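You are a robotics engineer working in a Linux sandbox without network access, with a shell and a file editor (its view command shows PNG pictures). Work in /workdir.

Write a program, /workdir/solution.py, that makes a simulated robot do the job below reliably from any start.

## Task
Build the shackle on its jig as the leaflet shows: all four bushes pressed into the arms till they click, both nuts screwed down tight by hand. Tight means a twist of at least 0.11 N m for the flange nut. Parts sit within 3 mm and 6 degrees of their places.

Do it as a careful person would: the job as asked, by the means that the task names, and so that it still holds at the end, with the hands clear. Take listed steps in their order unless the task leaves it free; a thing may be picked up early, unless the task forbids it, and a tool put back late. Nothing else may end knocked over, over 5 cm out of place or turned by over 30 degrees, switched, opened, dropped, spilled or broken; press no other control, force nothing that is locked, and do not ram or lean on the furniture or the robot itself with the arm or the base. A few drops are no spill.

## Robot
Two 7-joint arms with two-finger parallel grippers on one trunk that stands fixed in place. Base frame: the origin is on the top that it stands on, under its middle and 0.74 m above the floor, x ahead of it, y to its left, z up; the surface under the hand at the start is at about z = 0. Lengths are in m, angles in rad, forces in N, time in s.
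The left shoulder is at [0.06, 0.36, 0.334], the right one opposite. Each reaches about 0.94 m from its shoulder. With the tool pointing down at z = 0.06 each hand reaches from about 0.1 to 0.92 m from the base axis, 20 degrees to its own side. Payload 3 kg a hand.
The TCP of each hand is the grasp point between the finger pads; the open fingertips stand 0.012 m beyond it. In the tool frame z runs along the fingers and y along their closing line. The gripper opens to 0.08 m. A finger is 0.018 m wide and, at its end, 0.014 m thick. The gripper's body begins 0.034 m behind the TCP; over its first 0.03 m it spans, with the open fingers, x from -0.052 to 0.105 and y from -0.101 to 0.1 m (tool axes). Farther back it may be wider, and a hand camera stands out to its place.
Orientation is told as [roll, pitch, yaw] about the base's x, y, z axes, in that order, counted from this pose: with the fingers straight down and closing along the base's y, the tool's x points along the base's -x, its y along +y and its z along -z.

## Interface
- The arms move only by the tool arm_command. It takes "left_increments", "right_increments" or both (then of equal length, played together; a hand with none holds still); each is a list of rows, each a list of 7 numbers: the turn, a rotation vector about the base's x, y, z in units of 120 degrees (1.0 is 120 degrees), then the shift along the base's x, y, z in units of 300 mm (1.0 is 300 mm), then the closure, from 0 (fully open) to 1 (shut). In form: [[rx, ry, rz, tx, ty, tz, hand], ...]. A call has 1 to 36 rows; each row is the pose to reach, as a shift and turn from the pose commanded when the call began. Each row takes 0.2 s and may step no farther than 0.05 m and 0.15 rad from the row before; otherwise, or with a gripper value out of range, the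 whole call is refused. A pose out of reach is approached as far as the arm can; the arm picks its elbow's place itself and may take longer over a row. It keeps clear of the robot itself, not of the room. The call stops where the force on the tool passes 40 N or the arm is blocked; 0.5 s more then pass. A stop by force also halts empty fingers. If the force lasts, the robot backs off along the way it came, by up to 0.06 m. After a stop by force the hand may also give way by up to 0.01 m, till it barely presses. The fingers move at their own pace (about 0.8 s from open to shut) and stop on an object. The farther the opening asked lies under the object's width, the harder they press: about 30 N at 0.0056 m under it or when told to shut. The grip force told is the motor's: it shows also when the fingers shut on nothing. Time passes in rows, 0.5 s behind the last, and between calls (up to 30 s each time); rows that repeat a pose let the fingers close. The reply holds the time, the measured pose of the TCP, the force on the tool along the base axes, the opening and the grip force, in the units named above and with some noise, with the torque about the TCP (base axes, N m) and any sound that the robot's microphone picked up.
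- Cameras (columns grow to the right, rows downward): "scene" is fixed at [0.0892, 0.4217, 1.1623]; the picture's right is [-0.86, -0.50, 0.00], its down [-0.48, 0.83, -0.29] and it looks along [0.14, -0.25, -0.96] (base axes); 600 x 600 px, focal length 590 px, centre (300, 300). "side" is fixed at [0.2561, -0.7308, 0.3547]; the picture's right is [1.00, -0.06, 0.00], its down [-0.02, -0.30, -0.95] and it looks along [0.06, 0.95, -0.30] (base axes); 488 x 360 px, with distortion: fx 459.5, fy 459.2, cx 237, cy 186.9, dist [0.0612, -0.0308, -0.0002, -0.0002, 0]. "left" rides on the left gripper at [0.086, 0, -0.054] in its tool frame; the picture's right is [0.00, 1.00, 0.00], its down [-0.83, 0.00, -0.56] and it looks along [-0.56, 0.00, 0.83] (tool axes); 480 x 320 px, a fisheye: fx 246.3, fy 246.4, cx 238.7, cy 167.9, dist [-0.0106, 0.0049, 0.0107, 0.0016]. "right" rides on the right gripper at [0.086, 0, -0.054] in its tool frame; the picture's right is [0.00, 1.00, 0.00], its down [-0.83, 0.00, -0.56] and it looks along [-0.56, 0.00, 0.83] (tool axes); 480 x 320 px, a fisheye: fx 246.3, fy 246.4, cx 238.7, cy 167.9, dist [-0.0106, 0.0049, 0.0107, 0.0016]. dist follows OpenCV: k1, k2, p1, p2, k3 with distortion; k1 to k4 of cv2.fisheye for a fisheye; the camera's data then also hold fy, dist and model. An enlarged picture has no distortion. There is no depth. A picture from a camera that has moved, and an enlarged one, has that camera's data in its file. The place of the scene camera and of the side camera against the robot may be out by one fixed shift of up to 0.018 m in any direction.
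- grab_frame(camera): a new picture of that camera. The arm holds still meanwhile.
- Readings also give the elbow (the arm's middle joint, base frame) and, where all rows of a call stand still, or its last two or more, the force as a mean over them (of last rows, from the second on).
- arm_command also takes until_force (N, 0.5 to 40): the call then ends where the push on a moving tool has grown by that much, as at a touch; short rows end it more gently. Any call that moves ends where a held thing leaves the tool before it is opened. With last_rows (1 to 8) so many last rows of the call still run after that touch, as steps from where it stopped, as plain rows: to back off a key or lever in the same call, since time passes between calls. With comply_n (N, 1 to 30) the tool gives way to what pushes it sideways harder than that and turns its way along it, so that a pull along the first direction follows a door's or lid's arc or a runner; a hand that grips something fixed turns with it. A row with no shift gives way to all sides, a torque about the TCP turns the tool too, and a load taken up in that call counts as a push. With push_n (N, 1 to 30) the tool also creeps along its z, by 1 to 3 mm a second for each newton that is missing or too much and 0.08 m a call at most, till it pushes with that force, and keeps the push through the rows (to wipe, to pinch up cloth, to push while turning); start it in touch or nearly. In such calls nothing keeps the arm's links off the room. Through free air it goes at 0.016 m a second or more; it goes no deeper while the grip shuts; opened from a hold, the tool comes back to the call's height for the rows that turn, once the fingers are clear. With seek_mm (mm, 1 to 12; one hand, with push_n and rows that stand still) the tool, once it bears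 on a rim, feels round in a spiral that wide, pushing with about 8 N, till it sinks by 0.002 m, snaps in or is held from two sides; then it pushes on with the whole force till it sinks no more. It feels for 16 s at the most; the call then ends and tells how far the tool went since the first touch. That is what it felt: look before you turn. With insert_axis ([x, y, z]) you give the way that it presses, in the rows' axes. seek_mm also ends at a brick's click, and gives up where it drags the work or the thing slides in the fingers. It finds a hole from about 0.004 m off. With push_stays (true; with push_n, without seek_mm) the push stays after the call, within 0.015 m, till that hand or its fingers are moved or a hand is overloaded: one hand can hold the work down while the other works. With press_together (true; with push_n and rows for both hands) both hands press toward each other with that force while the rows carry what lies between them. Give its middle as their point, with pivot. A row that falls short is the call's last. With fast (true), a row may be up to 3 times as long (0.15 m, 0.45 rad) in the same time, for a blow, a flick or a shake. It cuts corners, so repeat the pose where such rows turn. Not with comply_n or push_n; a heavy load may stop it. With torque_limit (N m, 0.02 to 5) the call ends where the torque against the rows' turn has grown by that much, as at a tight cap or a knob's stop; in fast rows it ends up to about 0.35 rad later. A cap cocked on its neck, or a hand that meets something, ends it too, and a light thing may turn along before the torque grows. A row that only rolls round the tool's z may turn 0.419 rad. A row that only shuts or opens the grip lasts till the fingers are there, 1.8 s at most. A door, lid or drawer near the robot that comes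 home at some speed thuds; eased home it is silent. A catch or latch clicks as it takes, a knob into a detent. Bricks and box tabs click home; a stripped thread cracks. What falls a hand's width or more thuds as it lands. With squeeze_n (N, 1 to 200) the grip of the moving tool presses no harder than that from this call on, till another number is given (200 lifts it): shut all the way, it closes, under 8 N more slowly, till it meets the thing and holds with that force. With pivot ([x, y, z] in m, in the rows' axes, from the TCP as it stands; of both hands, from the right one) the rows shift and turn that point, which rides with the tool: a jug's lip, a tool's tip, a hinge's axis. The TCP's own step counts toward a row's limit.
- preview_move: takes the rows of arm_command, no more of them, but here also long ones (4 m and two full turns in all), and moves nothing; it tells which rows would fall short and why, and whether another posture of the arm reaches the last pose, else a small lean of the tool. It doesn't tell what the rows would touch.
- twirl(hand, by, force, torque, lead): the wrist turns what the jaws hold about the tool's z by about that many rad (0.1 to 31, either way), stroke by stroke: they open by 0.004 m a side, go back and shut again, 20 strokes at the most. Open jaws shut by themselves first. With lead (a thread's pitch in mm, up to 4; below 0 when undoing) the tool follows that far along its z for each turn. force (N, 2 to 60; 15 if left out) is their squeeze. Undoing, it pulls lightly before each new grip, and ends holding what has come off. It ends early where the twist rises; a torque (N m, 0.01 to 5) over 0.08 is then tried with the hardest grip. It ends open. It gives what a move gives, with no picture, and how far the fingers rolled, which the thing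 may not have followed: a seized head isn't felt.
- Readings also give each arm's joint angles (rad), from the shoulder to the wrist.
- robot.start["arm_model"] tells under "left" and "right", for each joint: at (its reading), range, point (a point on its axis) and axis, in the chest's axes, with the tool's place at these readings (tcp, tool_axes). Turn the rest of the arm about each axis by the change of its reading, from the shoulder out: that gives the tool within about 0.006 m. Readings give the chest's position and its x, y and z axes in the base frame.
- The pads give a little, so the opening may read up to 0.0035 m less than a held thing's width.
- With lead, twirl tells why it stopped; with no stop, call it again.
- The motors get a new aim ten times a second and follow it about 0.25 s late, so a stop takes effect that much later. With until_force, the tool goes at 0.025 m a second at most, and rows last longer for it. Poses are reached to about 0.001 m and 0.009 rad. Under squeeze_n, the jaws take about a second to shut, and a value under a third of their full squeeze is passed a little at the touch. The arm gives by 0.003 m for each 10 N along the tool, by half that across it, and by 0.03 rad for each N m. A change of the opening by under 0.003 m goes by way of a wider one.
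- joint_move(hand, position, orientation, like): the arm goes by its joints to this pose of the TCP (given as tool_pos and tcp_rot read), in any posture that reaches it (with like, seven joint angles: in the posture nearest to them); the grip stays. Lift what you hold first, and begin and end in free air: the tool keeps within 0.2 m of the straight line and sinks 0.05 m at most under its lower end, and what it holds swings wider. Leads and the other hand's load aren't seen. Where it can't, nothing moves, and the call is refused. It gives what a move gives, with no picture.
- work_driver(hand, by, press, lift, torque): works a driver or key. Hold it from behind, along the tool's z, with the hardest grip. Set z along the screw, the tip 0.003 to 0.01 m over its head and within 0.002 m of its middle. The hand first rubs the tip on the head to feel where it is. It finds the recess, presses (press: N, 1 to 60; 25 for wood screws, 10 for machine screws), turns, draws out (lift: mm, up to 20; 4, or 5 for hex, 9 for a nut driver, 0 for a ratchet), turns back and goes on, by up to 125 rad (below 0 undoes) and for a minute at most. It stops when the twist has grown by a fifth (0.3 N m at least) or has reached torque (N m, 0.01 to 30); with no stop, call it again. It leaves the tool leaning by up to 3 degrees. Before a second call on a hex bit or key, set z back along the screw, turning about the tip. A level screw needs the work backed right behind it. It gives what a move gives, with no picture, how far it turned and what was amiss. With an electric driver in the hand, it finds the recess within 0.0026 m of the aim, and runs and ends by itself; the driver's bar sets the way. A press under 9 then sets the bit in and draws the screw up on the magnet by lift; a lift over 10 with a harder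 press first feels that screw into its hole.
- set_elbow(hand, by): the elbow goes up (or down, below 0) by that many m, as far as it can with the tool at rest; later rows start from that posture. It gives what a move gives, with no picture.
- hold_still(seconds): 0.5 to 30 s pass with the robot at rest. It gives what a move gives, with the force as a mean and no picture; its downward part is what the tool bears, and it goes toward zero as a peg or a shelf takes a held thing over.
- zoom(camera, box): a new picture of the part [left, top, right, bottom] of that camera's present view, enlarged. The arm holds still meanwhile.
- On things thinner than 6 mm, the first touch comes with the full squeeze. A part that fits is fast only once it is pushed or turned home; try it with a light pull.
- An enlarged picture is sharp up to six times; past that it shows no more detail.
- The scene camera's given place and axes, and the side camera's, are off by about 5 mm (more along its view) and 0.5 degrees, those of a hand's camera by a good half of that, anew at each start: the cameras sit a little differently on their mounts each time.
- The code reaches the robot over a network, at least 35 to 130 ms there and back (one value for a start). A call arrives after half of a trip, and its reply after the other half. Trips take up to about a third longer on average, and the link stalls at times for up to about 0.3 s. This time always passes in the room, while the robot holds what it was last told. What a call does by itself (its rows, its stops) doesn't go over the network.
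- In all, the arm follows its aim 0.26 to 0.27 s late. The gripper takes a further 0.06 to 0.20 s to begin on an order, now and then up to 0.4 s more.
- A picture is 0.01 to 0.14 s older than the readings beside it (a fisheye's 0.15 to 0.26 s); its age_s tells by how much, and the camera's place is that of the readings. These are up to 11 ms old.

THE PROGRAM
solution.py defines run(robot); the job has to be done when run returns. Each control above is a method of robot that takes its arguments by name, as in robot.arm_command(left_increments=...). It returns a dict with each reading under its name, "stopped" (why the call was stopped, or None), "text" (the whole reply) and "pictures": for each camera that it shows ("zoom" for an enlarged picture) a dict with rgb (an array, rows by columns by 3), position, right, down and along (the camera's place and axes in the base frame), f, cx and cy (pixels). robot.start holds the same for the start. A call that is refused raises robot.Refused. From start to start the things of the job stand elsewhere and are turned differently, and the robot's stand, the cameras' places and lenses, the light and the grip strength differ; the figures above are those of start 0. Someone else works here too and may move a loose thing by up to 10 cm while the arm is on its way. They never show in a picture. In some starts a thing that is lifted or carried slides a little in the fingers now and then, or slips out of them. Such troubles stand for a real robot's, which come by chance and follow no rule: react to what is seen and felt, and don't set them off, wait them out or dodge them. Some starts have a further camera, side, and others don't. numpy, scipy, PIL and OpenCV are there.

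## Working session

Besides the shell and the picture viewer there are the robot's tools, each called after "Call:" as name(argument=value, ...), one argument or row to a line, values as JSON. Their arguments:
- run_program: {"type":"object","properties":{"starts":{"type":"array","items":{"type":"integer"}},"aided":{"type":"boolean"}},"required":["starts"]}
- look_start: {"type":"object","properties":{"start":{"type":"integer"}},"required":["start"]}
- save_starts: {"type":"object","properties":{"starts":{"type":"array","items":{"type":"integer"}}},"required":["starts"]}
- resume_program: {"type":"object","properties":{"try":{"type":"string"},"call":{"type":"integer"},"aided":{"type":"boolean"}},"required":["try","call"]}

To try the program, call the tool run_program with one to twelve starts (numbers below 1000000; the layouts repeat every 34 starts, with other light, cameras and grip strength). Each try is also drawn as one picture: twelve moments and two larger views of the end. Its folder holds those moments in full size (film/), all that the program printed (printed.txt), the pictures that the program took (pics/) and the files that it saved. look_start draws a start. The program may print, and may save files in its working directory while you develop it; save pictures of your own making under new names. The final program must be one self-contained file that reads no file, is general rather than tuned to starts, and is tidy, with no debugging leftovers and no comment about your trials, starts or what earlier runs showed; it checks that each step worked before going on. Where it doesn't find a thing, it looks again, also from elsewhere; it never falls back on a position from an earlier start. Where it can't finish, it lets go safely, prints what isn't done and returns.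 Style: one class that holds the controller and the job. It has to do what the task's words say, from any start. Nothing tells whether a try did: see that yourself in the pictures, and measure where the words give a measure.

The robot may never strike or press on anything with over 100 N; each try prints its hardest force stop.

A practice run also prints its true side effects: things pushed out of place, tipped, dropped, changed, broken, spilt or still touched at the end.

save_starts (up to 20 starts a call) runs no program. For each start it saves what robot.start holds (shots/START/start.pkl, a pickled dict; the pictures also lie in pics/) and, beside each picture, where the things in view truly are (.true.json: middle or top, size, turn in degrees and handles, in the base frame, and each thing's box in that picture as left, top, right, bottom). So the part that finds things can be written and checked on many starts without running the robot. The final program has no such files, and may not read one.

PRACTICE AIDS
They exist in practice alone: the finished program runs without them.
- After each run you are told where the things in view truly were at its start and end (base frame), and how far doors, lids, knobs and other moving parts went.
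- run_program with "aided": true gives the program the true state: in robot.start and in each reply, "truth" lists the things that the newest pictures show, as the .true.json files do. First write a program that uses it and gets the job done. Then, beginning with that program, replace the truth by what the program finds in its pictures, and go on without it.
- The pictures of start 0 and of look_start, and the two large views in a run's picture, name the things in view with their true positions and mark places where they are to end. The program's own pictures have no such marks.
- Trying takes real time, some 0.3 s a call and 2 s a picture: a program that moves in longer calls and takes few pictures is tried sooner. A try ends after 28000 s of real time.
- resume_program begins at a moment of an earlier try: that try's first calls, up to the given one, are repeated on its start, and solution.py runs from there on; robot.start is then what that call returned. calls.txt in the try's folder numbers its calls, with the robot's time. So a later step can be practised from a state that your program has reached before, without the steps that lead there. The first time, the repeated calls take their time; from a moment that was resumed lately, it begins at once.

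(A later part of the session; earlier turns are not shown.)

```bash
cd /workdir && cat src/c_motion.py
```

```text
SIDES = {'left': 1, 'right': -1}
OTHER = {'left': 'right', 'right': 'left'}
OPEN, SLACK = 80, 10
PECKS = [(0, 0, 0)] * 2 + [(radius * np.cos(0.8 * pi * i), radius * np.sin(0.8 * pi * i), radians(degrees))
                           for i, (radius, degrees) in enumerate(product((0.9, 1.8), (6, -6, 0, 12, -12)))]
COST = attrgetter('cost')


class ShackleBuilder:
    """Controls the robot and does the job. A step that fails raises RuntimeError."""

    def __init__(self, robot):
        self.robot = robot
        self.now = robot.start
        self.heard = ''
        self.moved = False
        self.lens = {hand: robot.start['pictures'][hand] for hand in SIDES}
        self.links = {hand: {key: np.array(value) for key, value in robot.start['arm_model'][hand].items()}
                      for hand in SIDES}
        self.chest = 1000 * np.array(robot.start['chest position'])
        self.mount = {hand: MOUNT for hand in SIDES}
        self.aim = {hand: self.pose(hand) for hand in SIDES}
        self.landings = {hand: 1 for hand in SIDES}
        self.opening = {hand: OPEN for hand in SIDES}
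        self.held = {hand: None for hand in SIDES}
        self.things = []
        self.built = []
        self.jig = np.eye(4)
        self.barred = []
        self.unsure = False

    # ------------------------------------------------------------ readings

    def call(self, control, **arguments):
        try:
            self.now = getattr(self.robot, control)(**arguments)
        except self.robot.Refused as refusal:
            raise RuntimeError(f'{control} was refused: {refusal}') from refusal
        self.heard += self.now['text']
        self.moved = control != 'hold_still'

    def pose(self, hand):
        axes = Rotation.from_euler('xyz', self.now[hand + '_tcp_rot']).as_matrix()
        return frame(axes, 1000 * np.array(self.now[hand + '_tool_pos'])) @ DOWN

    def joints(self, hand):
        return np.array(self.now[hand + '_joint angles'])

    def width(self, hand):
        return 1000 * self.now[hand + '_gripper_width']

    def force(self, hand):
        return np.array(self.now[hand + '_ft_force'])

    # ------------------------------------------------------------ kinematics and clearance

    def chain(self, hand, angles):
        """For rows of joint angles: a point on each joint's axis, these axes, and the tool's pose."""
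        links, count = self.links[hand], len(angles)
        axes, origin = np.tile(np.eye(3), (count, 1, 1)), np.tile(self.chest, (count, 1))
        points, spindles = np.zeros((2, count, 7, 3))
        for i, (point, axis) in enumerate(zip(1000 * links['point'], links['axis'])):
            points[:, i], spindles[:, i] = axes @ point + origin, axes @ axis
            axes = axes @ Rotation.from_rotvec(np.outer(angles[:, i] - links['at'][i], axis)).as_matrix()
            origin = points[:, i] - axes @ point
        poses = np.tile(np.eye(4), (count, 1, 1))
        poses[:, :3, :3], poses[:, :3, 3] = axes @ links['tool_axes'].T, axes @ (1000 * links['tcp']) + origin
        return points, spindles, poses

    def postures(self, hand, goals, angles=None, rounds=36):
        """Joint angles for tool poses, with the elbow up, and how strained each is (inf if out of reach)."""
        goals, links = np.array(goals), self.links[hand]
        low, high = (links['range'] + (0.08, -0.08)).T
        if angles is None:
            wrists = goals[:, :3, 3] - 200 * goals[:, :3, 2] - 1000 * links['point'][0]
            angles = np.tile([0, 0.1, 0, 2.2, 0, 0.7, 0], (len(goals), 1))
            angles[:, 0] = np.arctan2(wrists[:, 1], wrists[:, 0]) * links['axis'][0][2]
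            _, spindles, poses = self.chain(hand, angles)
            rest = poses[:, :3, :3].transpose(0, 2, 1) @ goals[:, :3, :3]
            roll = np.arctan2(rest[:, 1, 0] - rest[:, 0, 1], rest[:, 0, 0] + rest[:, 1, 1])
            roll *= np.sign(spindles[0, 6] @ poses[0, :3, 2])
            middle = (low[6] + high[6]) / 2
            angles[:, 6] = (roll - middle + pi) % (2 * pi) - pi + middle
        for count in range(rounds):
            points, spindles, poses = self.chain(hand, angles)
            twist = Rotation.from_matrix(goals[:, :3, :3] @ poses[:, :3, :3].transpose(0, 2, 1)).as_rotvec()
            error = np.c_[goals[:, :3, 3] - poses[:, :3, 3], 200 * twist][..., None]
            effect = np.concatenate([np.cross(spindles, poses[:, None, :3, 3] - points), 200 * spindles], 2)
            pull = (-0.2 * angles * (0, 0, 1, 0, 0.1, 0, 0) * (count < rounds - 10))[..., None]
            for _ in range(2):
                jacobian = effect.transpose(0, 2, 1)
                step = pull + effect @ np.linalg.solve(jacobian @ effect + 200 * np.eye(6), error - jacobian @ pull)
                step = step[..., 0]
                effect = effect * ~((angles >= high) & (step > 0) | (angles <= low) & (step < 0))[..., None]
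            angles = np.clip(angles + step / np.maximum(1, np.abs(step).max(1, keepdims=True) / 0.4), low, high)
        margin = np.minimum(angles - low, high - angles)
        strain = (np.maximum(0, 1 - margin / (0.3, 0.2, 0.3, 0.2, 0.3, 0.3, 0.4)) ** 2).sum(1)
        strain += np.abs(angles[:, 2]) + 0.2 * np.abs(angles[:, 4]) + 3 * np.maximum(0, 0.9 - angles[:, 3])
        return angles, np.where(norm(error, axis=(1, 2)) < 0.5, strain, np.inf)

    def obstacles(self, *without):
        """The things that stand on the table, and points all over them and the robot's stand."""
        things = [thing for thing in self.things if not any(thing is each for each in (*without, *self.held.values()))]
        return things, np.vstack([ROBOT_SKIN] + [carry(thing.pose, SHAPES[thing.kind].skin) for thing in things])

    def arm_gap(self, hand, angles, points):
        """The room between the wrist and forearm at rows of joint angles and the table or the points."""
        joints = self.chain(hand, np.atleast_2d(angles))[0]
        balls = np.vstack([joints[:, 4] + part * (joints[:, 3] - joints[:, 4]) for part in (0, 0.25, 0.5)])
        points = points[points[:, 2] > balls[:, 2].min() - 110]
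        return min(headroom(balls), *(norm(points - ball, axis=1).min(initial=200) for ball in balls)) - 85

    def stances(self, hand, offers, obstacles, back=100):
        """Of offers of a tool pose, an opening and a cost: those that the hand can take and leave, cheapest first."""
        offers = sorted((Record(**{**vars(offer), 'hand': hand, 'cost': offer.cost + np.arccos(-0.9999 * offer.pose[2, 2])})
                         for offer in offers), key=COST)
        for barred in (each for each in self.barred if each.hand == hand):
            offers = [offer for offer in offers if (np.abs(offer.pose - barred.pose)[:3] > (0.25, 0.25, 0.25, 25)).any()]
        obstacles, waiting = (obstacles[0], np.vstack([obstacles[1], SHOULDERS[OTHER[hand]]])), []
        while offers:
            batch, offers = offers[:36], offers[36:]
            rooms = [hand_room(offer.pose, offer.opening, *obstacles) for offer in batch]
            batch = [(offer, room) for offer, room in zip(batch, rooms) if room > 0]
            if batch:
                poses = [offer.pose @ shift(z=-way) for offer, _ in batch for way in (0, back)]
                angles, strains = self.postures(hand, poses)
                for (offer, room), row, strain in zip(batch, angles[::2], strains.reshape(-1, 2).max(1)):
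                    offer.angles, offer.cost = row, offer.cost + strain + max(0, 1 - room / 8)
                    waiting += [offer] * bool(strain < 3)
                waiting.sort(key=COST)
            while waiting and (not offers or waiting[0].cost < offers[0].cost + 0.5):
                offer = waiting.pop(0)
                ways = [offer.pose @ shift(z=-back * part) for part in (0.2, 0.5, 1)]
                ways += [shift(z=up) @ offer.pose for up in (20, 45)]
                if (self.arm_gap(hand, offer.angles, obstacles[1]) > 0
                        and all(hand_room(pose, offer.opening, *obstacles) > 0 for pose in ways)):
                    yield offer

    def best_stance(self, hands, offers, obstacles, back=100):
        return next(merge(*(self.stances(hand, offers, obstacles, back) for hand in hands), key=COST), None)

    # ------------------------------------------------------------ moves

    def rows(self, hand, poses):
        rows, last = [], np.zeros(3)
        for way, spin in (difference(self.aim[hand], pose) for pose in poses):
            last = min(spin, spin * (1 - 2 * pi / (norm(spin) + 1e-9)), key=lambda each: norm(each - last))
            rows.append(np.r_[last / radians(120), way / 300, 1 - self.opening[hand] / OPEN].tolist())
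        return {hand + '_increments': rows}

    def play(self, hand, poses, **options):
        """One call through the poses; tells whether nothing stopped the hand."""
        self.call('arm_command', **self.rows(hand, poses), **options)
        through = not self.now['stopped'] and not any('out of reach' in key for key in self.now)
        self.reckon(hand, poses[-1], through)
        part = self.held[hand]
        if part and self.width(hand) < 3:
            self.held[hand], self.unsure = None, True
            raise RuntimeError(f'the {part.kind} has slipped out of the fingers')
        return through

    def reckon(self, hand, aim, through):
        """Keeps track of the commanded pose.

        The arm lands a little beside its aim, anew with each move, so the aim is reckoned from the
        commands and drawn to the readings only slowly.
        """
        here, (way, spin) = self.pose(hand), difference(self.aim[hand], aim)
        if 'is now the measured one' in self.now['text']:
            aim = here
        elif not through:
            aim = shift(*way * (way @ (here - aim)[:3, 3]) / (way @ way + 1e-9)) @ aim
        miss, twist = difference(aim, here)
        free = norm(self.force(hand)) < 4
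        if norm(miss) > (2 if free else 6) or norm(twist) > 0.025:
            self.reckon_anew(hand)
            return
        gains = [0, 0]
        if free and through and norm(way) > 3:
            self.landings[hand] = min(5, self.landings[hand] + 1)
            gains = [1 / self.landings[hand], 0.3 * (norm(spin) > 0.03)]
        self.aim[hand] = frame(Rotation.from_rotvec(gains[1] * twist).as_matrix() @ aim[:3, :3], aim[:3, 3] + gains[0] * miss)

    def reckon_anew(self, hand):
        self.aim[hand], self.landings[hand] = self.pose(hand), 1

    def glide(self, hand, path, pace=46, rest=0, **options):
        """Goes through poses in straight lines; tells whether nothing stopped the hand."""
        poses = [self.aim[hand]]
        for goal in path:
            start = poses[-1]
            way, spin = difference(start, goal)
            count = int(np.ceil(max(norm(way) / pace, norm(spin) / 0.125)))
            for part in np.arange(1, count + 1) / count:
                poses.append(frame(Rotation.from_rotvec(part * spin).as_matrix() @ start[:3, :3],
                                   start[:3, 3] + part * way))
        poses = (poses[1:] or poses) + [poses[-1]] * rest
        while poses:
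            count = 1
            while count < min(36, len(poses)) and norm(difference(self.aim[hand], poses[count])[1]) < 2.9:
                count += 1
            if not self.play(hand, poses[:count], **options):
                return False
            poses = poses[count:]
            if poses and norm(difference(self.aim[hand], poses[0])[0]) > 49:
                poses.insert(0, shift(*0.5 * (self.aim[hand] - poses[0])[:3, 3]) @ poses[0])
        return True

    def settle(self, hand, goal):
        """Sees that the hand has come to a pose."""
        for _ in range(4):
            if apart(self.aim[hand], goal) < 0.7:
                return
            self.glide(hand, [goal], pace=15, rest=1)
        if apart(self.pose(hand), goal) > 4:
            raise RuntimeError(f'the {hand} hand does not get to its place')

    def set_opening(self, hand, opening):
        self.opening[hand] = opening
        self.play(hand, [self.aim[hand]] * 2)

    def routes(self, hand, goal):
        """Lists of poses that lead to the goal clear of all things: up, across by the joints, and down."""
        things, points = self.obstacles()
        points = np.vstack([points, SHOULDERS[OTHER[hand]], carry(self.pose(OTHER[hand]), HAND_SKIN)])
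        start, held = self.aim[hand], self.held[hand]
        angles, strain = self.postures(hand, [goal])
        load = carry(inv(held.grasp), SHAPES[held.kind].skin[::5]) if held else np.zeros((1, 3))
        opening = held.width if held else max(self.opening[hand], self.width(hand))

        def free(pose):
            margin = min(18, apart(pose, start) / 5 - 3, apart(pose, goal) / 5 - 3)
            return (gaps(carry(pose, load), things).min() > 1.5 * margin
                    and hand_room(pose, opening + max(0, margin), things, points) > margin)

        lowest = min(start[2, 3], goal[2, 3])
        for height in np.arange(lowest, max(lowest + 1, 460) * np.isfinite(strain[0]), 30):
            ends = [shift(z=max(0, height - pose[2, 3])) @ pose for pose in (start, goal)]
            first, last = self.postures(hand, ends, np.array([self.joints(hand), angles[0]]), 12)[0]
            sweep = np.linspace(first, last, 3 + int(np.abs(last - first).max() / 0.08))
            arc, parts = self.chain(hand, sweep)[2], np.linspace(0, 1, len(sweep))[:, None]
            chord = (1 - parts) * ends[0][:3, 3] + parts * ends[1][:3, 3]
            for straight, bulge in ((0.5, 0), (0, 0), (1, 0), (0, 90)):
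                path = arc.copy()
                path[:, :3, 3] += straight * (chord - arc[:, :3, 3]) + np.sin(pi * parts) ** 2 * (bulge, 0, 0)
                path[:, 2, 3] = np.maximum(path[:, 2, 3], height)
                path[0], path[-1] = ends
                if all(map(free, path[1:-1])):
                    passing, strains = self.postures(hand, path[1:-1:3], sweep[1:-1:3], 12)
                    if strains.max() < np.inf and self.arm_gap(hand, passing, points) > -10:
                        yield [path[0], *path[3:-2:3], path[-1], goal]

    def cross(self, hand, goal, onward=()):
        """Follows the first route that the robot can take to the goal and onward; tells whether it got there."""
        for _ in range(2):
            route = next((route for route in islice(self.routes(hand, goal), 10) if 'would fall short' not in
                          self.robot.preview_move(**self.rows(hand, [*route, *onward]))['text']), None)
            if route is None:
                break
            if self.glide(hand, route, rest=2):
                return True
        return False

    def travel(self, hand, goal, stance=None):
        """Takes a hand to a pose in free air, with the other one out of its way. A stance out of reach is barred."""
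        other = OTHER[hand]
        if not self.held[other] and SIDES[other] * self.pose(other)[1, 3] < min(750, 700 - SIDES[hand] * goal[1, 3]):
            self.park(other)
        if not self.cross(hand, goal, [stance.pose] if stance else []):
            self.barred += [stance] * bool(stance)
            raise RuntimeError(f'the {hand} hand finds no way')
        self.settle(hand, goal)

    def park(self, hand):
        if not self.cross(hand, tool((140, 820 * SIDES[hand], 400), SIDES[hand])):
            raise RuntimeError(f'the {hand} hand cannot get out of the way')
```

```bash
cd /workdir && cat src/d_look.py src/e_job.py
```

```text
    # ------------------------------------------------------------ pictures

    def look(self, hand, point, radius):
        """An enlarged picture of what lies that near to a point, from where the hand is."""
        if self.moved:
            self.call('hold_still', seconds=0.5)
        lens, pose = self.lens[hand], self.pose(hand)
        x, y, z = carry(inv(pose @ self.mount[hand]), point)
        aside = np.hypot(x, y) + 1e-9
        scale = lens['f'] * np.arctan2(aside, z) / aside
        half = np.clip(1.08 * lens['f'] * np.arctan2(radius, norm((x, y, z))), 30, 158)
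        u, v = np.clip((lens['cx'] + scale * x, lens['cy'] + scale * y), half, (480 - half, 320 - half))
        reply = self.robot.zoom(camera=hand, box=[int(u - half), int(v - half), int(u + half), int(v + half)])
        shot = reply['pictures']['zoom']
        picture = Record(rgb=shot['rgb'], f=shot['f'], centre=np.array((shot['cx'], shot['cy'])) - 0.5,
                         hand=hand, tool=pose, width=self.width(hand), camera=pose @ self.mount[hand])
        find_edges(picture)
        return picture

    def photograph_table(self):
        """Pictures of the whole work area, straight down from six places."""
        pictures = []
        for hand, side in SIDES.items():
            for y in side * np.array((100, 300, 500)):
                self.travel(hand, viewpoint((350, y, 0), 0, -CAMERA_TILT, 480))
                pictures += [self.look(hand, (350 + dx, y + dy, 0), 165) for dx, dy in product((-170, 120), (-150, 150))]
        return pictures

    def find_fixtures(self, pictures):
        """Finds the jig, the leaflet and both kit boards."""
        maps = edge_maps(pictures)

        def places(kind, lying, degrees, count):
            return [pose for _, pose in scan(maps, kind, lying, [0], radians(degrees), count)]

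        def fitted(kind, pose):
            views = showing(pictures, pose[:3, 3], 100)
            return refine(kind, pose, views, FLAT, (7, 5, 3, 2, 2), shift(*pose[:3, 3]))

        self.things = [fitted('jig', places('jig', np.eye(4), range(0, 360, 3), 1)[0]),
                       fitted('leaflet', places('leaflet', turn('z', -pi / 2) @ turn('x', 1.1), range(-25, 26), 1)[0])]
        first, *others = places('spacer board', np.eye(4), range(-45, 45, 2), 30)
        boards = [first] + [pose for pose in others if norm(pose[:3, 3] - first[:3, 3]) > 220][:1]
        self.things += max(([fitted(kind, pose) for kind, pose in zip(kinds, boards)]
                            for kinds in (PLATES[1:], PLATES[:0:-1])), key=lambda pair: sum(each.clear for each in pair))

    def calibrate(self, overview):
        """Learns from views all round the jig how the cameras sit on the hands, and where the jig is."""
        jig, pictures = self.things[0].pose, []
        for hand in reversed(SIDES):
            views = []
            for yaw, along, reach in zip(radians((0, 90, 180, 270)), (-40, 40, 40, -40), (220, 300, 300, 220)):
                offers = [Record(pose=viewpoint(carry(jig, (along, 0, 15)), yaw + aside, pitch, reach), opening=OPEN,
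                                 cost=abs(aside)) for aside, pitch in product((-0.35, 0, 0.35), (-0.2, 0, 0.25, 0.5))]
                views += islice(self.stances(hand, offers, self.obstacles(), 0), 1)
            for view in sorted(views, key=lambda view: view.angles[6]):
                self.travel(hand, view.pose)
                pictures += [self.look(hand, carry(jig, (x, 0, 15)), 58) for x in (-52, 52)]
        sockets = np.array([(x, 0, SOCKET_TOP, 1) for x in ENDS] * (len(pictures) // 2))
        seen = [inv(picture.camera) @ search('jig', jig, [picture], shifted(jig, 16, 1.3), 0.9) for picture in pictures]
        spread = np.r_[5, 5, 0.01, 1e-5, 1e-5, 0.02, (3, 3, 6, 0.005, 0.005, 0.005) * 2]
        pictures += showing(overview, jig[:3, 3], 0)

        def mounts(values):
            return {hand: MOUNT @ nudge(row) for hand, row in zip(SIDES, values[6:].reshape(2, 6))}

        def place(values):
            mount, pose = mounts(values), jig @ nudge(values[:6])
            return [inv(picture.tool @ mount[picture.hand]) @ pose for picture in pictures]

        def misses(scaled):
            ours, theirs = (np.einsum('nij,nj->ni', poses[:len(seen)], sockets) for poses in (place(scaled * spread), seen))
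            return np.r_[500 * (ours[:, :2] / ours[:, 2:3] - theirs[:, :2] / theirs[:, 2:3]).ravel(), scaled]

        rough = least_squares(misses, 0 * spread, loss='soft_l1').x * spread
        values = fit(SHAPES['jig'], pictures, place, spread, (3, 2.5, 2, 1.5, 1, 1, 0.7, 0.5, 0.5), rough)
        self.mount, self.jig = mounts(values), jig @ nudge(values[:6])
        for picture in pictures + overview:
            picture.camera = picture.tool @ self.mount[picture.hand]
            find_edges(picture)
        self.things = [refine(thing.kind, thing.pose, showing(overview, thing.pose[:3, 3], 100), FLAT, (7, 5, 3, 2, 2))
                       for thing in self.things]
        self.things[0].pose = self.jig
        if clearness('jig', self.jig, pictures) < 0.2:
            raise RuntimeError('the cameras do not make out the jig')

    def find_loose_parts(self, pictures):
        """Finds all parts that are not built in yet."""
        self.things = [thing for thing in self.things if not self.loose(thing)]
        wanted = {kind: count - sum(thing.kind == kind for thing in self.things) for kind, count in KIT.items()}
        self.things += find_parts(pictures, self.things, wanted)

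    def loose(self, thing):
        return thing.kind in KIT and not any(thing is each for each in self.built)

    def inspect(self, part, pictures):
        """Finds a loose part anew in close pictures: at first in each way that it may rest, then more exactly."""
        spot, others = carry(part.pose, middle(part.kind)), self.obstacles(part)[0]
        starts = [part.pose]
        if len(pictures) == 1 and part.kind in ('bush', 'nut'):
            starts.append(part.pose @ shift(*middle(part.kind)) @ turn('x', pi) @ shift(*-middle(part.kind)))
        offers = []
        for pose in starts:
            if len(pictures) == 1:
                pose = search(part.kind, pose, pictures, shifted(pose, 7, 0.7), 0.6)
            if part.kind == 'nut':
                pose = search(part.kind, pose, pictures, [pose @ turn('z', a) for a in radians(np.arange(-30, 30, 2))], 0.3)
            level = min(lean(pose), pi - lean(pose)) < 0.02 and part.kind != 'spacer'
            spread = (1, 1, 0.1, 0.002, 0.002, 0.05) if level else (1, 1, 1, 0.05, 0.05, 0.05)
            offers.append(refine(part.kind, pose, pictures, spread, (2, 1.5, 1, 0.7, 0.5, 0.4)))
        best = max(offers, key=attrgetter('clear'))
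        part.pose, part.clear = best.pose, best.clear
        if best.clear < 0.15:
            raise RuntimeError(f'the {part.kind} is not where it was seen')

    def check_grip(self, hand):
        """Looks how the held part sits in the fingers: at a bolt's head, at the nearer eye of a link."""
        part, pose = self.held[hand], self.pose(hand)
        seen, camera = pose @ inv(part.grasp), (pose @ self.mount[hand])[:3, 3]
        spots = {'bolt': [(0, 0, 8)], 'bush': [middle('bush')], 'nut': [middle('nut')]}.get(
            part.kind, [middle(part.kind) + (x, 0, 0) for x in ENDS])
        pictures = [self.look(hand, min(carry(seen, spots), key=lambda spot: norm(spot - camera)), 23)]
        part.grasp, part.clear = fit_grip(part.kind, part.grasp, pictures)

    # ------------------------------------------------------------ planning

    def seating(self, hand, part, grip, seat):
        """The best stance in which a part that is held so is let go on its seat."""
        if seat is None or part.kind == 'nut' and (grip.grasp[2, 2] > -0.99 or grip.width > 20):
            return None
        offers = [Record(seat=seat @ side, height=height, pose=shift(z=height) @ seat @ side @ grip.grasp,
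                         opening=grip.width + SLACK, cost=height / 100)
                  for side, height in product(symmetries(part.kind), (9, 26) if part.kind == 'bush' else (0,))]
        return self.best_stance([hand], offers, self.obstacles(part), 50)

    def staging(self, hand, part, grip, seat=None):
        """The best stance in which a part that is held so is set upright on a free spot."""
        things, points = self.obstacles(part)
        sides = [side for side in symmetries(part.kind) if (side @ grip.grasp)[2, 2] < -0.5]
        if not sides:
            return None
        spots = np.array(list(product(range(200, 500, 30), range(-450, 460, 30))))
        room = cKDTree(points[:, :2]).query(spots)[0] - np.abs(SHAPES[part.kind].skin[:, 0]).max()
        reach = np.min([norm(spots - (60, y), axis=1) for y in (-360, 360)], 0)
        costs = (np.maximum(0, 70 - room) / 30 + np.maximum(0, 330 - reach) / 50
                 + np.maximum(0, 170 - norm(spots - self.jig[:2, 3], axis=1)) / 20
                 + norm(spots - part.pose[:2, 3], axis=1) / 1000 + 100 * (room < 10))
        rests = [(0, sides[0])]
        if part.kind in ('bush', 'nut'):
            tipped = nudge(np.r_[0, 0, 0, 0.3 * np.cross(grip.grasp[:3, 2], (0, 0, -1)) / max(0.7, norm(grip.grasp[:2, 2]))])
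            rests.append((1.5, shift(z=-carry(tipped, SHAPES[part.kind].skin)[:, 2].min()) @ tipped))
        seats = [(costs[i] + cost, shift(*spots[i]) @ spin @ rest)
                 for i, spin, (cost, rest) in product(np.argsort(costs)[:4], spins(8), rests)]
        offers = [Record(seat=seat, pose=seat @ grip.grasp, opening=grip.width + SLACK, cost=cost) for cost, seat in seats]
        return self.best_stance([hand], offers, (things, points), 50)

    def meeting(self, giver, part, grip, seat=None):
        """Where, and with which grip, the other hand takes over a part that is held so."""
        grasp, obstacles = grip.grasp, self.obstacles(part)
        giving = carry(grasp, np.vstack([HAND_SKIN, skin(fingers(grip.width), 5), skin(fingers(grip.width + SLACK), 5)]))
        choices = [each for each in grips(part.kind, np.eye(4))
                   if each.cost < 0.05 and HOLDS[part.kind][each.family[0]].pose[2, 2] < -0.999]
        for each in choices:
            local = carry(inv(each.grasp), giving)
            each.room = min(distance(HAND_BODY + fingers(each.width + slack), local + (0, 0, back)).min()
                            for slack, back in ((0, 0), (SLACK, 0), (SLACK, 15)))
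        for taking in sorted((each for each in choices if each.room > 1.5), key=lambda each: -each.room)[:3]:
            across = grasp[:3, 2] - taking.grasp[:3, 2]
            aside = np.cross(across, grasp[:3, 1] + 0.1 * grasp[:3, 0])
            axes = np.c_[np.cross(across, aside), across, aside]
            facing = frame(axes / norm(axes, axis=0), grasp[:3, 3])
            poses = [shift(*point) @ turn('z', pi * (giver == 'left')) @ turn('y', angle) @ inv(facing)
                     for point in ((420, 0, 280), (480, 0, 360)) for angle in radians(range(0, 360, 30))]
            costs = np.full((2, len(poses)), np.inf)
            for row, hand, held in zip(costs, (giver, OTHER[giver]), (grip, taking)):
                offers = [Record(index=i, pose=pose @ held.grasp, opening=OPEN, cost=0) for i, pose in enumerate(poses)]
                for stance in self.stances(hand, offers, obstacles, 80):
                    row[stance.index] = stance.cost
            if costs.sum(0).min() < np.inf:
                return Record(pose=poses[costs.sum(0).argmin()], grip=taking, cost=0)
        return None

    def plan_pick(self, part, seat, known):
        """The best stance for picking a part up so that it can be seated, else staged, else handed over."""
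        obstacles, ways = self.obstacles(part), grips(part.kind, part.pose)
        poses = part.pose @ np.array([grip.grasp for grip in ways])

        def picks(hand):
            here = self.pose(hand)
            moves = (norm(poses[:, :3, 3] - 70 * poses[:, :3, 2] - here[:3, 3], axis=1)
                     + 70 * norm(poses[:, :3, :3] - here[:3, :3], axis=(1, 2)))
            offers = [Record(grip=grip, pose=pose, opening=grip.width + SLACK, cost=grip.cost + min(1, move / 200))
                      for grip, pose, move in zip(ways, poses, moves) if pose[2, 2] < -0.45]
            return self.stances(hand, offers, obstacles)

        sequels = (self.seating, self.staging, self.meeting)
        for sequel, stream in zip(sequels, tee(merge(*map(picks, SIDES), key=COST), 3)):
            tries, best, least = set(), None, np.inf
            for pick in stream:
                key = sequel.__name__, pick.hand, pick.grip.family
                tries.add(key)
                if pick.cost > least - 1.3 or len(tries) > 30:
                    break
                if key not in known:
                    known[key] = sequel(pick.hand, part, pick.grip, seat)
                if known[key] and pick.cost + known[key].cost < least:
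                    best, least = pick, pick.cost + known[key].cost
            if best:
                return best
        raise RuntimeError(f'no hand can get at the {part.kind}')

    # ------------------------------------------------------------ handling

    def feel(self, hand, goal, force, pace=1.2):
        """Goes slowly to a pose or to a touch; tells whether it got there untouched."""
        return self.glide(hand, [goal], pace=pace, until_force=force)

    def close_on(self, hand, part, grip):
        """Shuts the fingers on a part, which they centre between them."""
        along, _, deep = (inv(part.pose @ grip.grasp) @ self.pose(hand))[:3, 3]
        self.set_opening(hand, 0)
        if not -4 < self.width(hand) - grip.width < 1.5:
            self.set_opening(hand, grip.width + SLACK)
            raise RuntimeError(f'the fingers did not get the {part.kind}')
        part.grasp, part.width, self.held[hand] = grip.grasp @ shift(along, 0, deep), grip.width, part

    def let_go(self, hand, back=50):
        part, pose = self.held[hand], self.pose(hand)
        part.pose, self.held[hand] = pose @ inv(part.grasp), None
        self.set_opening(hand, part.width + SLACK)
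        self.glide(hand, [self.aim[hand] @ shift(z=-back)], pace=12)

    def pick(self, part, seat):
        """Picks a part up after looks from nearer and nearer; gives the hand that has it."""
        pictures, known, radius = [], {}, norm(SHAPES[part.kind].skin - middle(part.kind), axis=1).max()
        for back in (100, 40, 40, 40):
            pick = self.plan_pick(part, seat, known)
            hand, goal = pick.hand, pick.pose @ shift(z=-back)
            if len(pictures) > 1 and apart(self.pose(hand), goal) < 12:
                break
            self.opening[hand] = pick.opening
            self.travel(hand, goal, pick)
            pictures.append(self.look(hand, carry(part.pose, middle(part.kind)), radius + 10))
            self.inspect(part, pictures)
        self.settle(hand, pick.pose @ shift(z=-back))
        if not self.feel(hand, pick.pose, 6, 5):
            self.glide(hand, [goal])
            raise RuntimeError(f'the fingers met something on their way to the {part.kind}')
        self.close_on(hand, part, pick.grip)
        self.glide(hand, [shift(z=up) @ self.aim[hand] for up in (12, 45)], pace=12)
        return hand

    def hand_over(self, giver, meeting):
        taker, part, grip = OTHER[giver], self.held[giver], meeting.grip
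        self.travel(giver, meeting.pose @ part.grasp @ shift(z=-80))
        self.opening[taker] = grip.width + SLACK
        self.travel(taker, meeting.pose @ grip.grasp @ shift(z=-80))
        self.glide(giver, [meeting.pose @ part.grasp])
        self.settle(giver, meeting.pose @ part.grasp)
        self.check_grip(giver)
        part.pose = self.pose(giver) @ inv(part.grasp)
        goal = part.pose @ grip.grasp
        self.glide(taker, [goal @ shift(z=-25)])
        self.settle(taker, goal @ shift(z=-25))
        self.feel(taker, goal, 6, 3)
        self.set_opening(taker, 0)
        self.let_go(giver, 100)
        self.close_on(taker, part, grip)
        self.glide(taker, [self.aim[taker] @ shift(z=-60)])
        return taker

    def put_down(self, hand, stance):
        """Sets the held part down on a free spot."""
        part = self.held[hand]
        self.travel(hand, shift(z=25) @ stance.pose, stance)
        self.check_grip(hand)
        self.settle(hand, shift(z=8) @ stance.seat @ part.grasp)
        self.feel(hand, shift(z=-4) @ stance.seat @ part.grasp, 3)
        self.let_go(hand)

    def put_on(self, hand, stance):
        """Lowers the held part into its socket or over the bolts; gives its height over the seat."""
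        part, seat = self.held[hand], stance.seat
        entry = (SOCKET_TOP if part.kind == 'bolt' else PLATE + BOLT_LENGTH) - carry(seat, SHAPES[part.kind].skin)[:, 2].min()

        def over(height, x=0, y=0, angle=0):
            goal = shift(x, y, height) @ seat @ turn('z', angle * (part.kind == 'bolt')) @ part.grasp
            foot = inv(part.grasp)[:3, 3]
            askew = (goal - self.pose(hand))[:3, :3] @ foot
            return shift(*askew * (part.kind == 'bolt' and norm(askew) < 1.5)) @ goal

        def height():
            return (self.pose(hand) @ inv(part.grasp))[2, 3] - seat[2, 3]

        self.travel(hand, over(entry + 28), stance)
        self.check_grip(hand)
        self.glide(hand, [over(entry + 12)], pace=15)
        self.glide(hand, [over(entry + 3)], pace=5)
        for peck in PECKS:
            self.glide(hand, [over(entry + 2, *peck)], pace=3)
            self.feel(hand, over(entry - 7, *peck), 7, 1)
            say('peck', np.array(peck), round(height() - entry, 1), (self.pose(hand) @ inv(part.grasp) - seat)[:2, 3], self.force(hand))
            if height() < entry - 2.5:
                break
        else:
            raise RuntimeError(f'the {part.kind} does not go on')
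        peck = (0, 0, peck[2])
        if not self.now['stopped'] and self.feel(hand, over(min(entry - 7, stance.height + 4), *peck), 7, 5):
            self.feel(hand, over(stance.height - 2 * (part.kind != 'bush'), *peck), 4)
        say('down', (self.pose(hand) @ inv(part.grasp) - seat)[:3, 3], self.force(hand))
        return height()

    def fetch(self, kind, seat):
        """Gets a part of a kind into a hand that can seat it; gives that hand's stance."""
        for _ in range(3):
            part = min((thing for thing in self.things if thing.kind == kind and self.loose(thing)),
                       key=lambda thing: lean(thing.pose))
            hand = self.pick(part, seat)
            stance = self.seating(hand, part, part, seat)
            if not stance and not self.staging(hand, part, part):
                hand = self.hand_over(hand, self.meeting(hand, part, part, seat))
                stance = self.seating(hand, part, part, seat)
            if stance:
                return stance
            self.put_down(hand, self.staging(hand, part, part))
        raise RuntimeError(f'the {kind} cannot be brought to the jig')

    def press(self, bush, seat):
        """Presses a bush home with two fingertips astride its bolt."""
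        top = seat @ shift(z=20)
        offers = [Record(pose=top @ spin @ turn('y', pitch) @ DOWN @ shift(PAD_HALF * np.sign(pitch), 0, -PAD_END - 1.5),
                         opening=15, cost=0) for spin, pitch in product(spins(12), radians((0, 48)))]
        things, points = self.obstacles(bush)
        stance = self.best_stance(SIDES, offers, (things, points), 50)
        hand, self.opening[stance.hand] = stance.hand, 15
        self.travel(hand, shift(z=90) @ stance.pose, stance)
        self.feel(hand, shift(z=16) @ stance.pose, 5, 5)
        self.heard = ''
        self.feel(hand, shift(z=-10) @ stance.pose, 32)
        self.glide(hand, [shift(z=90) @ stance.pose])


def run(robot):
    ShackleBuilder(robot).build()
```

```bash
cd /workdir && cat src/z_dev.py src/z_run.py dv.py sh.py p1.py tru.py
```

```text
import pickle, time, os, re, traceback
np.set_printoptions(precision=2, suppress=True, linewidth=200)
LOG = open('log.txt', 'w'); COUNT = [0]; SHOTS = []
def say(*a):
    print(*a, file=LOG, flush=True)
def ptxt(T):
    return f'{T[:3,3]} lean{np.degrees(lean(T)):.1f} yaw{np.degrees(np.arctan2(T[1,0],T[0,0])):.1f}'
def dtxt(T):
    a, b = difference(np.eye(4), T); return f'{a} {np.degrees(b).round(1)}'
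class Spy:
    def __init__(s, r): s.r = r; s.start = r.start; s.Refused = r.Refused; s.text = open('texts.txt', 'w')
    def __getattr__(s, name):
        def f(**k):
            out = getattr(s.r, name)(**k); COUNT[0] += 1
            if name == 'preview_move':
                print(COUNT[0], name, out['text'][:300].replace('\n', ' ') if 'would fall' in out['text'] else 'ok', file=s.text, flush=True)
            elif name != 'zoom':
                h = 'left' if 'left_increments' in k or k.get('hand') == 'left' else 'right'
                extra = ' ; '.join(l for l in out['text'].split('\n') if not re.match(r'(left_|right_|time|chest|\w+ joints allow)', l))
                opts = {a: (len(b) if 'incr' in a else b) for a, b in k.items()}
                print(COUNT[0], name, opts, out['time'], h, 1000 * np.array(out[h + '_tool_pos']), out[h + '_ft_force'], out[h + '_gripper_width'], extra, file=s.text, flush=True)
            if 'truth' in out: s.truth = out['truth']
            return out
        return f
B = ShackleBuilder
def wrap(name, after):
    old = getattr(B, name)
    def new(self, *a, **k):
        before = [x.pose.copy() for x in a if hasattr(x, 'pose')], {h: p.grasp.copy() for h, p in self.held.items() if p}
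        t = time.process_time()
        out = None
        try:
            out = old(self, *a, **k)
        finally:
            try: say(f'#{COUNT[0]} t{self.now["time"]:.0f} c{time.process_time()-t:.1f} {name}', after(self, out, before, *a))
            except Exception as e: say(f'#{COUNT[0]}', name, 'failed')
        return out
    setattr(B, name, new)
def keep(self, out, before, *a):
    d = {k: v for k, v in vars(out).items() if k in ('f', 'centre', 'hand', 'tool', 'width', 'camera')}
    d['png'] = cv2.imencode('.png', out.rgb)[1]; d['truth'] = getattr(self.robot, 'truth', None) if 'truth' in vars(self.robot) else None
    d['things'] = [dict(kind=t.kind, pose=self.pose(h) @ inv(t.grasp) if h else t.pose) for t in self.things for h in [next((h for h, p in self.held.items() if p is t), None)]]
    pickle.dump(d, open(f'pic{COUNT[0]}.pkl', 'wb'))
_look = B.look
def look(self, *a):
    out = _look(self, *a); keep(self, out, None); return out
B.look = look
wrap('inspect', lambda s, o, b, part, pics: f'{part.kind} {ptxt(part.pose)} d{carry(part.pose,middle(part.kind))-carry(b[0][0],middle(part.kind))} clear{part.clear:.2f}')
wrap('check_grip', lambda s, o, b, h: f'{dtxt(inv(s.held[h].grasp) @ b[1][h])} clear{s.held[h].clear:.2f}')
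wrap('plan_pick', lambda s, o, b, part, *a: f'{o.hand} w{o.grip.width} tilt{np.degrees(lean(o.pose@DOWN)):.0f} rel{np.degrees(lean(o.grip.grasp@DOWN)):.0f} cost{o.cost:.2f}')
wrap('close_on', lambda s, o, b, h, part, *a: f'{part.kind} {s.width(h):.1f}')
wrap('put_on', lambda s, o, b, h, st: f'{o} F{s.force(h)}')
wrap('put_down', lambda s, o, b, h, st: f'{st.seat[:2,3]}')
wrap('hand_over', lambda s, o, b, *a: '')
wrap('press', lambda s, o, b, *a: re.findall(r'.*(?:click|sound).*', s.heard))
wrap('calibrate', lambda s, o, b, *a: f'{ptxt(s.jig)} ' + ' '.join(dtxt(inv(MOUNT) @ m) for m in s.mount.values()))
wrap('find_loose_parts', lambda s, o, b, *a: ' '.join(f'{t.kind[:2]}{np.degrees(lean(t.pose)):.0f}:{t.clear:.2f}' for t in s.things))
def checkpoint(b):
    pickle.dump({k: v for k, v in vars(b).items() if k != 'robot'}, open(f'state{COUNT[0]}.pkl', 'wb')); say(f'checkpoint {COUNT[0]}')
def builder(robot):
    spy = Spy(robot)
    if os.path.exists('/workdir/resume.pkl'):
        b = B.__new__(B); vars(b).update(pickle.load(open('/workdir/resume.pkl', 'rb'))); b.robot = spy
        for k,v in vars(B(Record(start=pickle.load(open('/workdir/shots/8/start.pkl','rb'))))).items(): vars(b).setdefault(k,v)
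        if 'aim' not in pickle.load(open('/workdir/resume.pkl', 'rb')): b.aim={h:b.pose(h) for h in SIDES}; b.landings={h:1 for h in SIDES}
        COUNT[0] = int(open('/workdir/resume.txt').read())
        return b, True
    return B(spy), False
def run(robot):
    b, resumed = builder(robot)
    try:
        if not resumed:
            for h in SIDES: b.glide(h,[shift(z=max(0,380-b.pose(h)[2,3]))@b.pose(h)])
            pics=b.photograph_table(); b.find_fixtures(pics); b.calibrate(pics); b.find_loose_parts(pics); del pics
            checkpoint(b)
        steps=[('bolt',x,12) for x in ENDS]+[('arm',0,24)]+[('bush',x,26) for x in ENDS]+[('spacer',0,46),('arm',0,68)]+[('bush',x,70) for x in ENDS]+[('nut',x,90) for x in ENDS]
        for tries in range(16):
          if len(b.built)==11: break
          kind,x,z=steps[len(b.built)]
          try:
            if b.unsure: b.find_loose_parts(b.photograph_table()); b.unsure=False
            seat=b.jig@shift(x,0,z)
            hand=next((h for h,p in b.held.items() if p),None)
            st=b.seating(hand,b.held[hand],b.held[hand],seat) if hand else b.fetch(kind,seat)
            part=b.held[st.hand]; checkpoint(b)
            h=b.put_on(st.hand,st)
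            if kind=='nut':
                checkpoint(b)
                for i in range(3):
                    b.call('twirl',hand=st.hand,by=25,force=15,torque=0.18,lead=1.75); say(b.now['text'][-400:])
                b.reckon_anew(st.hand)
            elif kind!='bush' and h>3: say('not seated'); break
            b.let_go(st.hand); b.built.append(part)
            b.look(st.hand,carry(seat,middle(kind)),80 if kind in ('arm','spacer') else 40)
            checkpoint(b)
            if kind=='bush': b.press(part,seat)
            part.pose=st.seat
            checkpoint(b)
          except RuntimeError as e:
            say(e)
            if not b.unsure and 'no way' not in str(e): raise
    except Exception: say(traceback.format_exc())
    print(b.now['time'],round(time.process_time()))
import sys,pickle,time,glob,os
exec(''.join(open(f).read() for f in sorted(glob.glob('/workdir/src/[a-e]_*.py'))))
from tru import truth
np.set_printoptions(precision=2,suppress=True,linewidth=170)
def load(f):
    L=[Record(**p) for p in pickle.load(open(f,'rb'))]
    for p in L: find_edges(p)
    return L
def draw(p,things,S=480,crop=None):
    im=p.rgb[:,:,::-1].copy(); k=S/480
    im=cv2.resize(im,None,fx=k,fy=k,interpolation=cv2.INTER_CUBIC)
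    for t in things:
        T=inv(p.camera)@t.pose; E=outline(SHAPES[t.kind],p,T)
        for u,v in (project(p,carry(T,E[:,:3]))+.5)*k-.5:
            cv2.circle(im,(int(u*16),int(v*16)),12,(0,255,0) if t.kind!='nut' else (255,0,255),-1,cv2.LINE_AA,4)
    return im
def grid(ims,n,f='/workdir/v/a.png'):
    while len(ims)%n: ims.append(0*ims[0])
    cv2.imwrite(f,np.vstack([np.hstack(ims[i:i+n]) for i in range(0,len(ims),n)]))
def yaw(T): return np.degrees(np.arctan2(T[1,0],T[0,0]))
def pic(run,n):
    d=pickle.load(open(f'/workdir/runs/{run}/pic{n}.pkl','rb')); p=Record(**d); p.rgb=cv2.imdecode(p.png,1); find_edges(p); p.things=[Record(**t) for t in p.things]; return p
# sh.py run:n[r] ...  (r = raw, no overlay)
from dv import *
ims=[]; S=int(sys.argv[1]); cols=int(sys.argv[2])
for a in sys.argv[3:]:
    if ':' in a: run,a=a.split(':')
    p=pic(run,a.rstrip('r')); im=draw(p,[] if a[-1]=='r' else [t for t in p.things if t.kind in KIT or t.kind=='jig'],S); cv2.putText(im,a,(3,14),0,.5,(0,0,255)); ims.append(im)
grid(ims,cols)
# offline planning test with survey results
from t6 import *
def seats(J): return {'bolt':J@shift(55.6,0,12),'arm':J@shift(0,0,22.6),'bush':J@shift(55.6,0,24.2),'spacer':J@shift(0,0,43.8),'nut':J@shift(55.6,0,87)}
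for s in map(int,sys.argv[1:]):
    f=f'runs/011_start{s}/things.pkl'; b=ShackleBuilder(r)
    if not os.path.exists(f):
        L,J=setup(s); b.find_fixtures(L); b.things[0].pose=J; b.find_loose_parts(L); pickle.dump(b.things,open(f,'wb'))
    b.things=pickle.load(open(f,'rb')); J=b.jig=b.things[0].pose; out=[]
    for k in ('bolt','arm','bush','spacer','nut'):
        for p in sorted([t for t in b.things if t.kind==k],key=lambda t:lean(t.pose)):
            t0=time.time(); seat=seats(J)[k]
            try:
                o=b.plan_pick(p,seat,{}); a=(o.hand,p,o.grip); st=b.seating(*a,seat)
                m='D%.1f'%st.cost if st else 'S' if b.staging(*a) else 'H'
                out.append(f'{k[:2]}{np.degrees(lean(p.pose)):.0f}:{o.hand[0]}{np.degrees(lean(o.pose@DOWN)):.0f}/{o.cost:.1f}{m}({time.time()-t0:.0f})')
            except RuntimeError as e: out.append(f'{k}{np.degrees(lean(p.pose)):.0f}@{p.pose[:2,3].round()}:FAIL')
            b.things=[t for t in b.things if t is not p]
        if k=='bolt':
            for t in b.things[4:]:
                if norm(t.pose[:2,3]-J[:2,3])<100: t.pose=shift(150,0,0)@t.pose
            b.things+=[Record(kind='bolt',pose=J@shift(x,0,12)) for x in ENDS]
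    print(s,*out,flush=True)
import json,glob
def truth(s):
    T={}
    for k in (s%34,s%34+34):
      for f in glob.glob(f'/workdir/shots/{k}/pics/*.true.json'):
        for t in json.load(open(f))['things']:
            if not any(n==t['name'] and sum(abs(a-b) for a,b in zip(c,t['centre']))<.005 for n,c in T): T[(t['name'],tuple(t['centre']))]=t
    return list(T.values())
```

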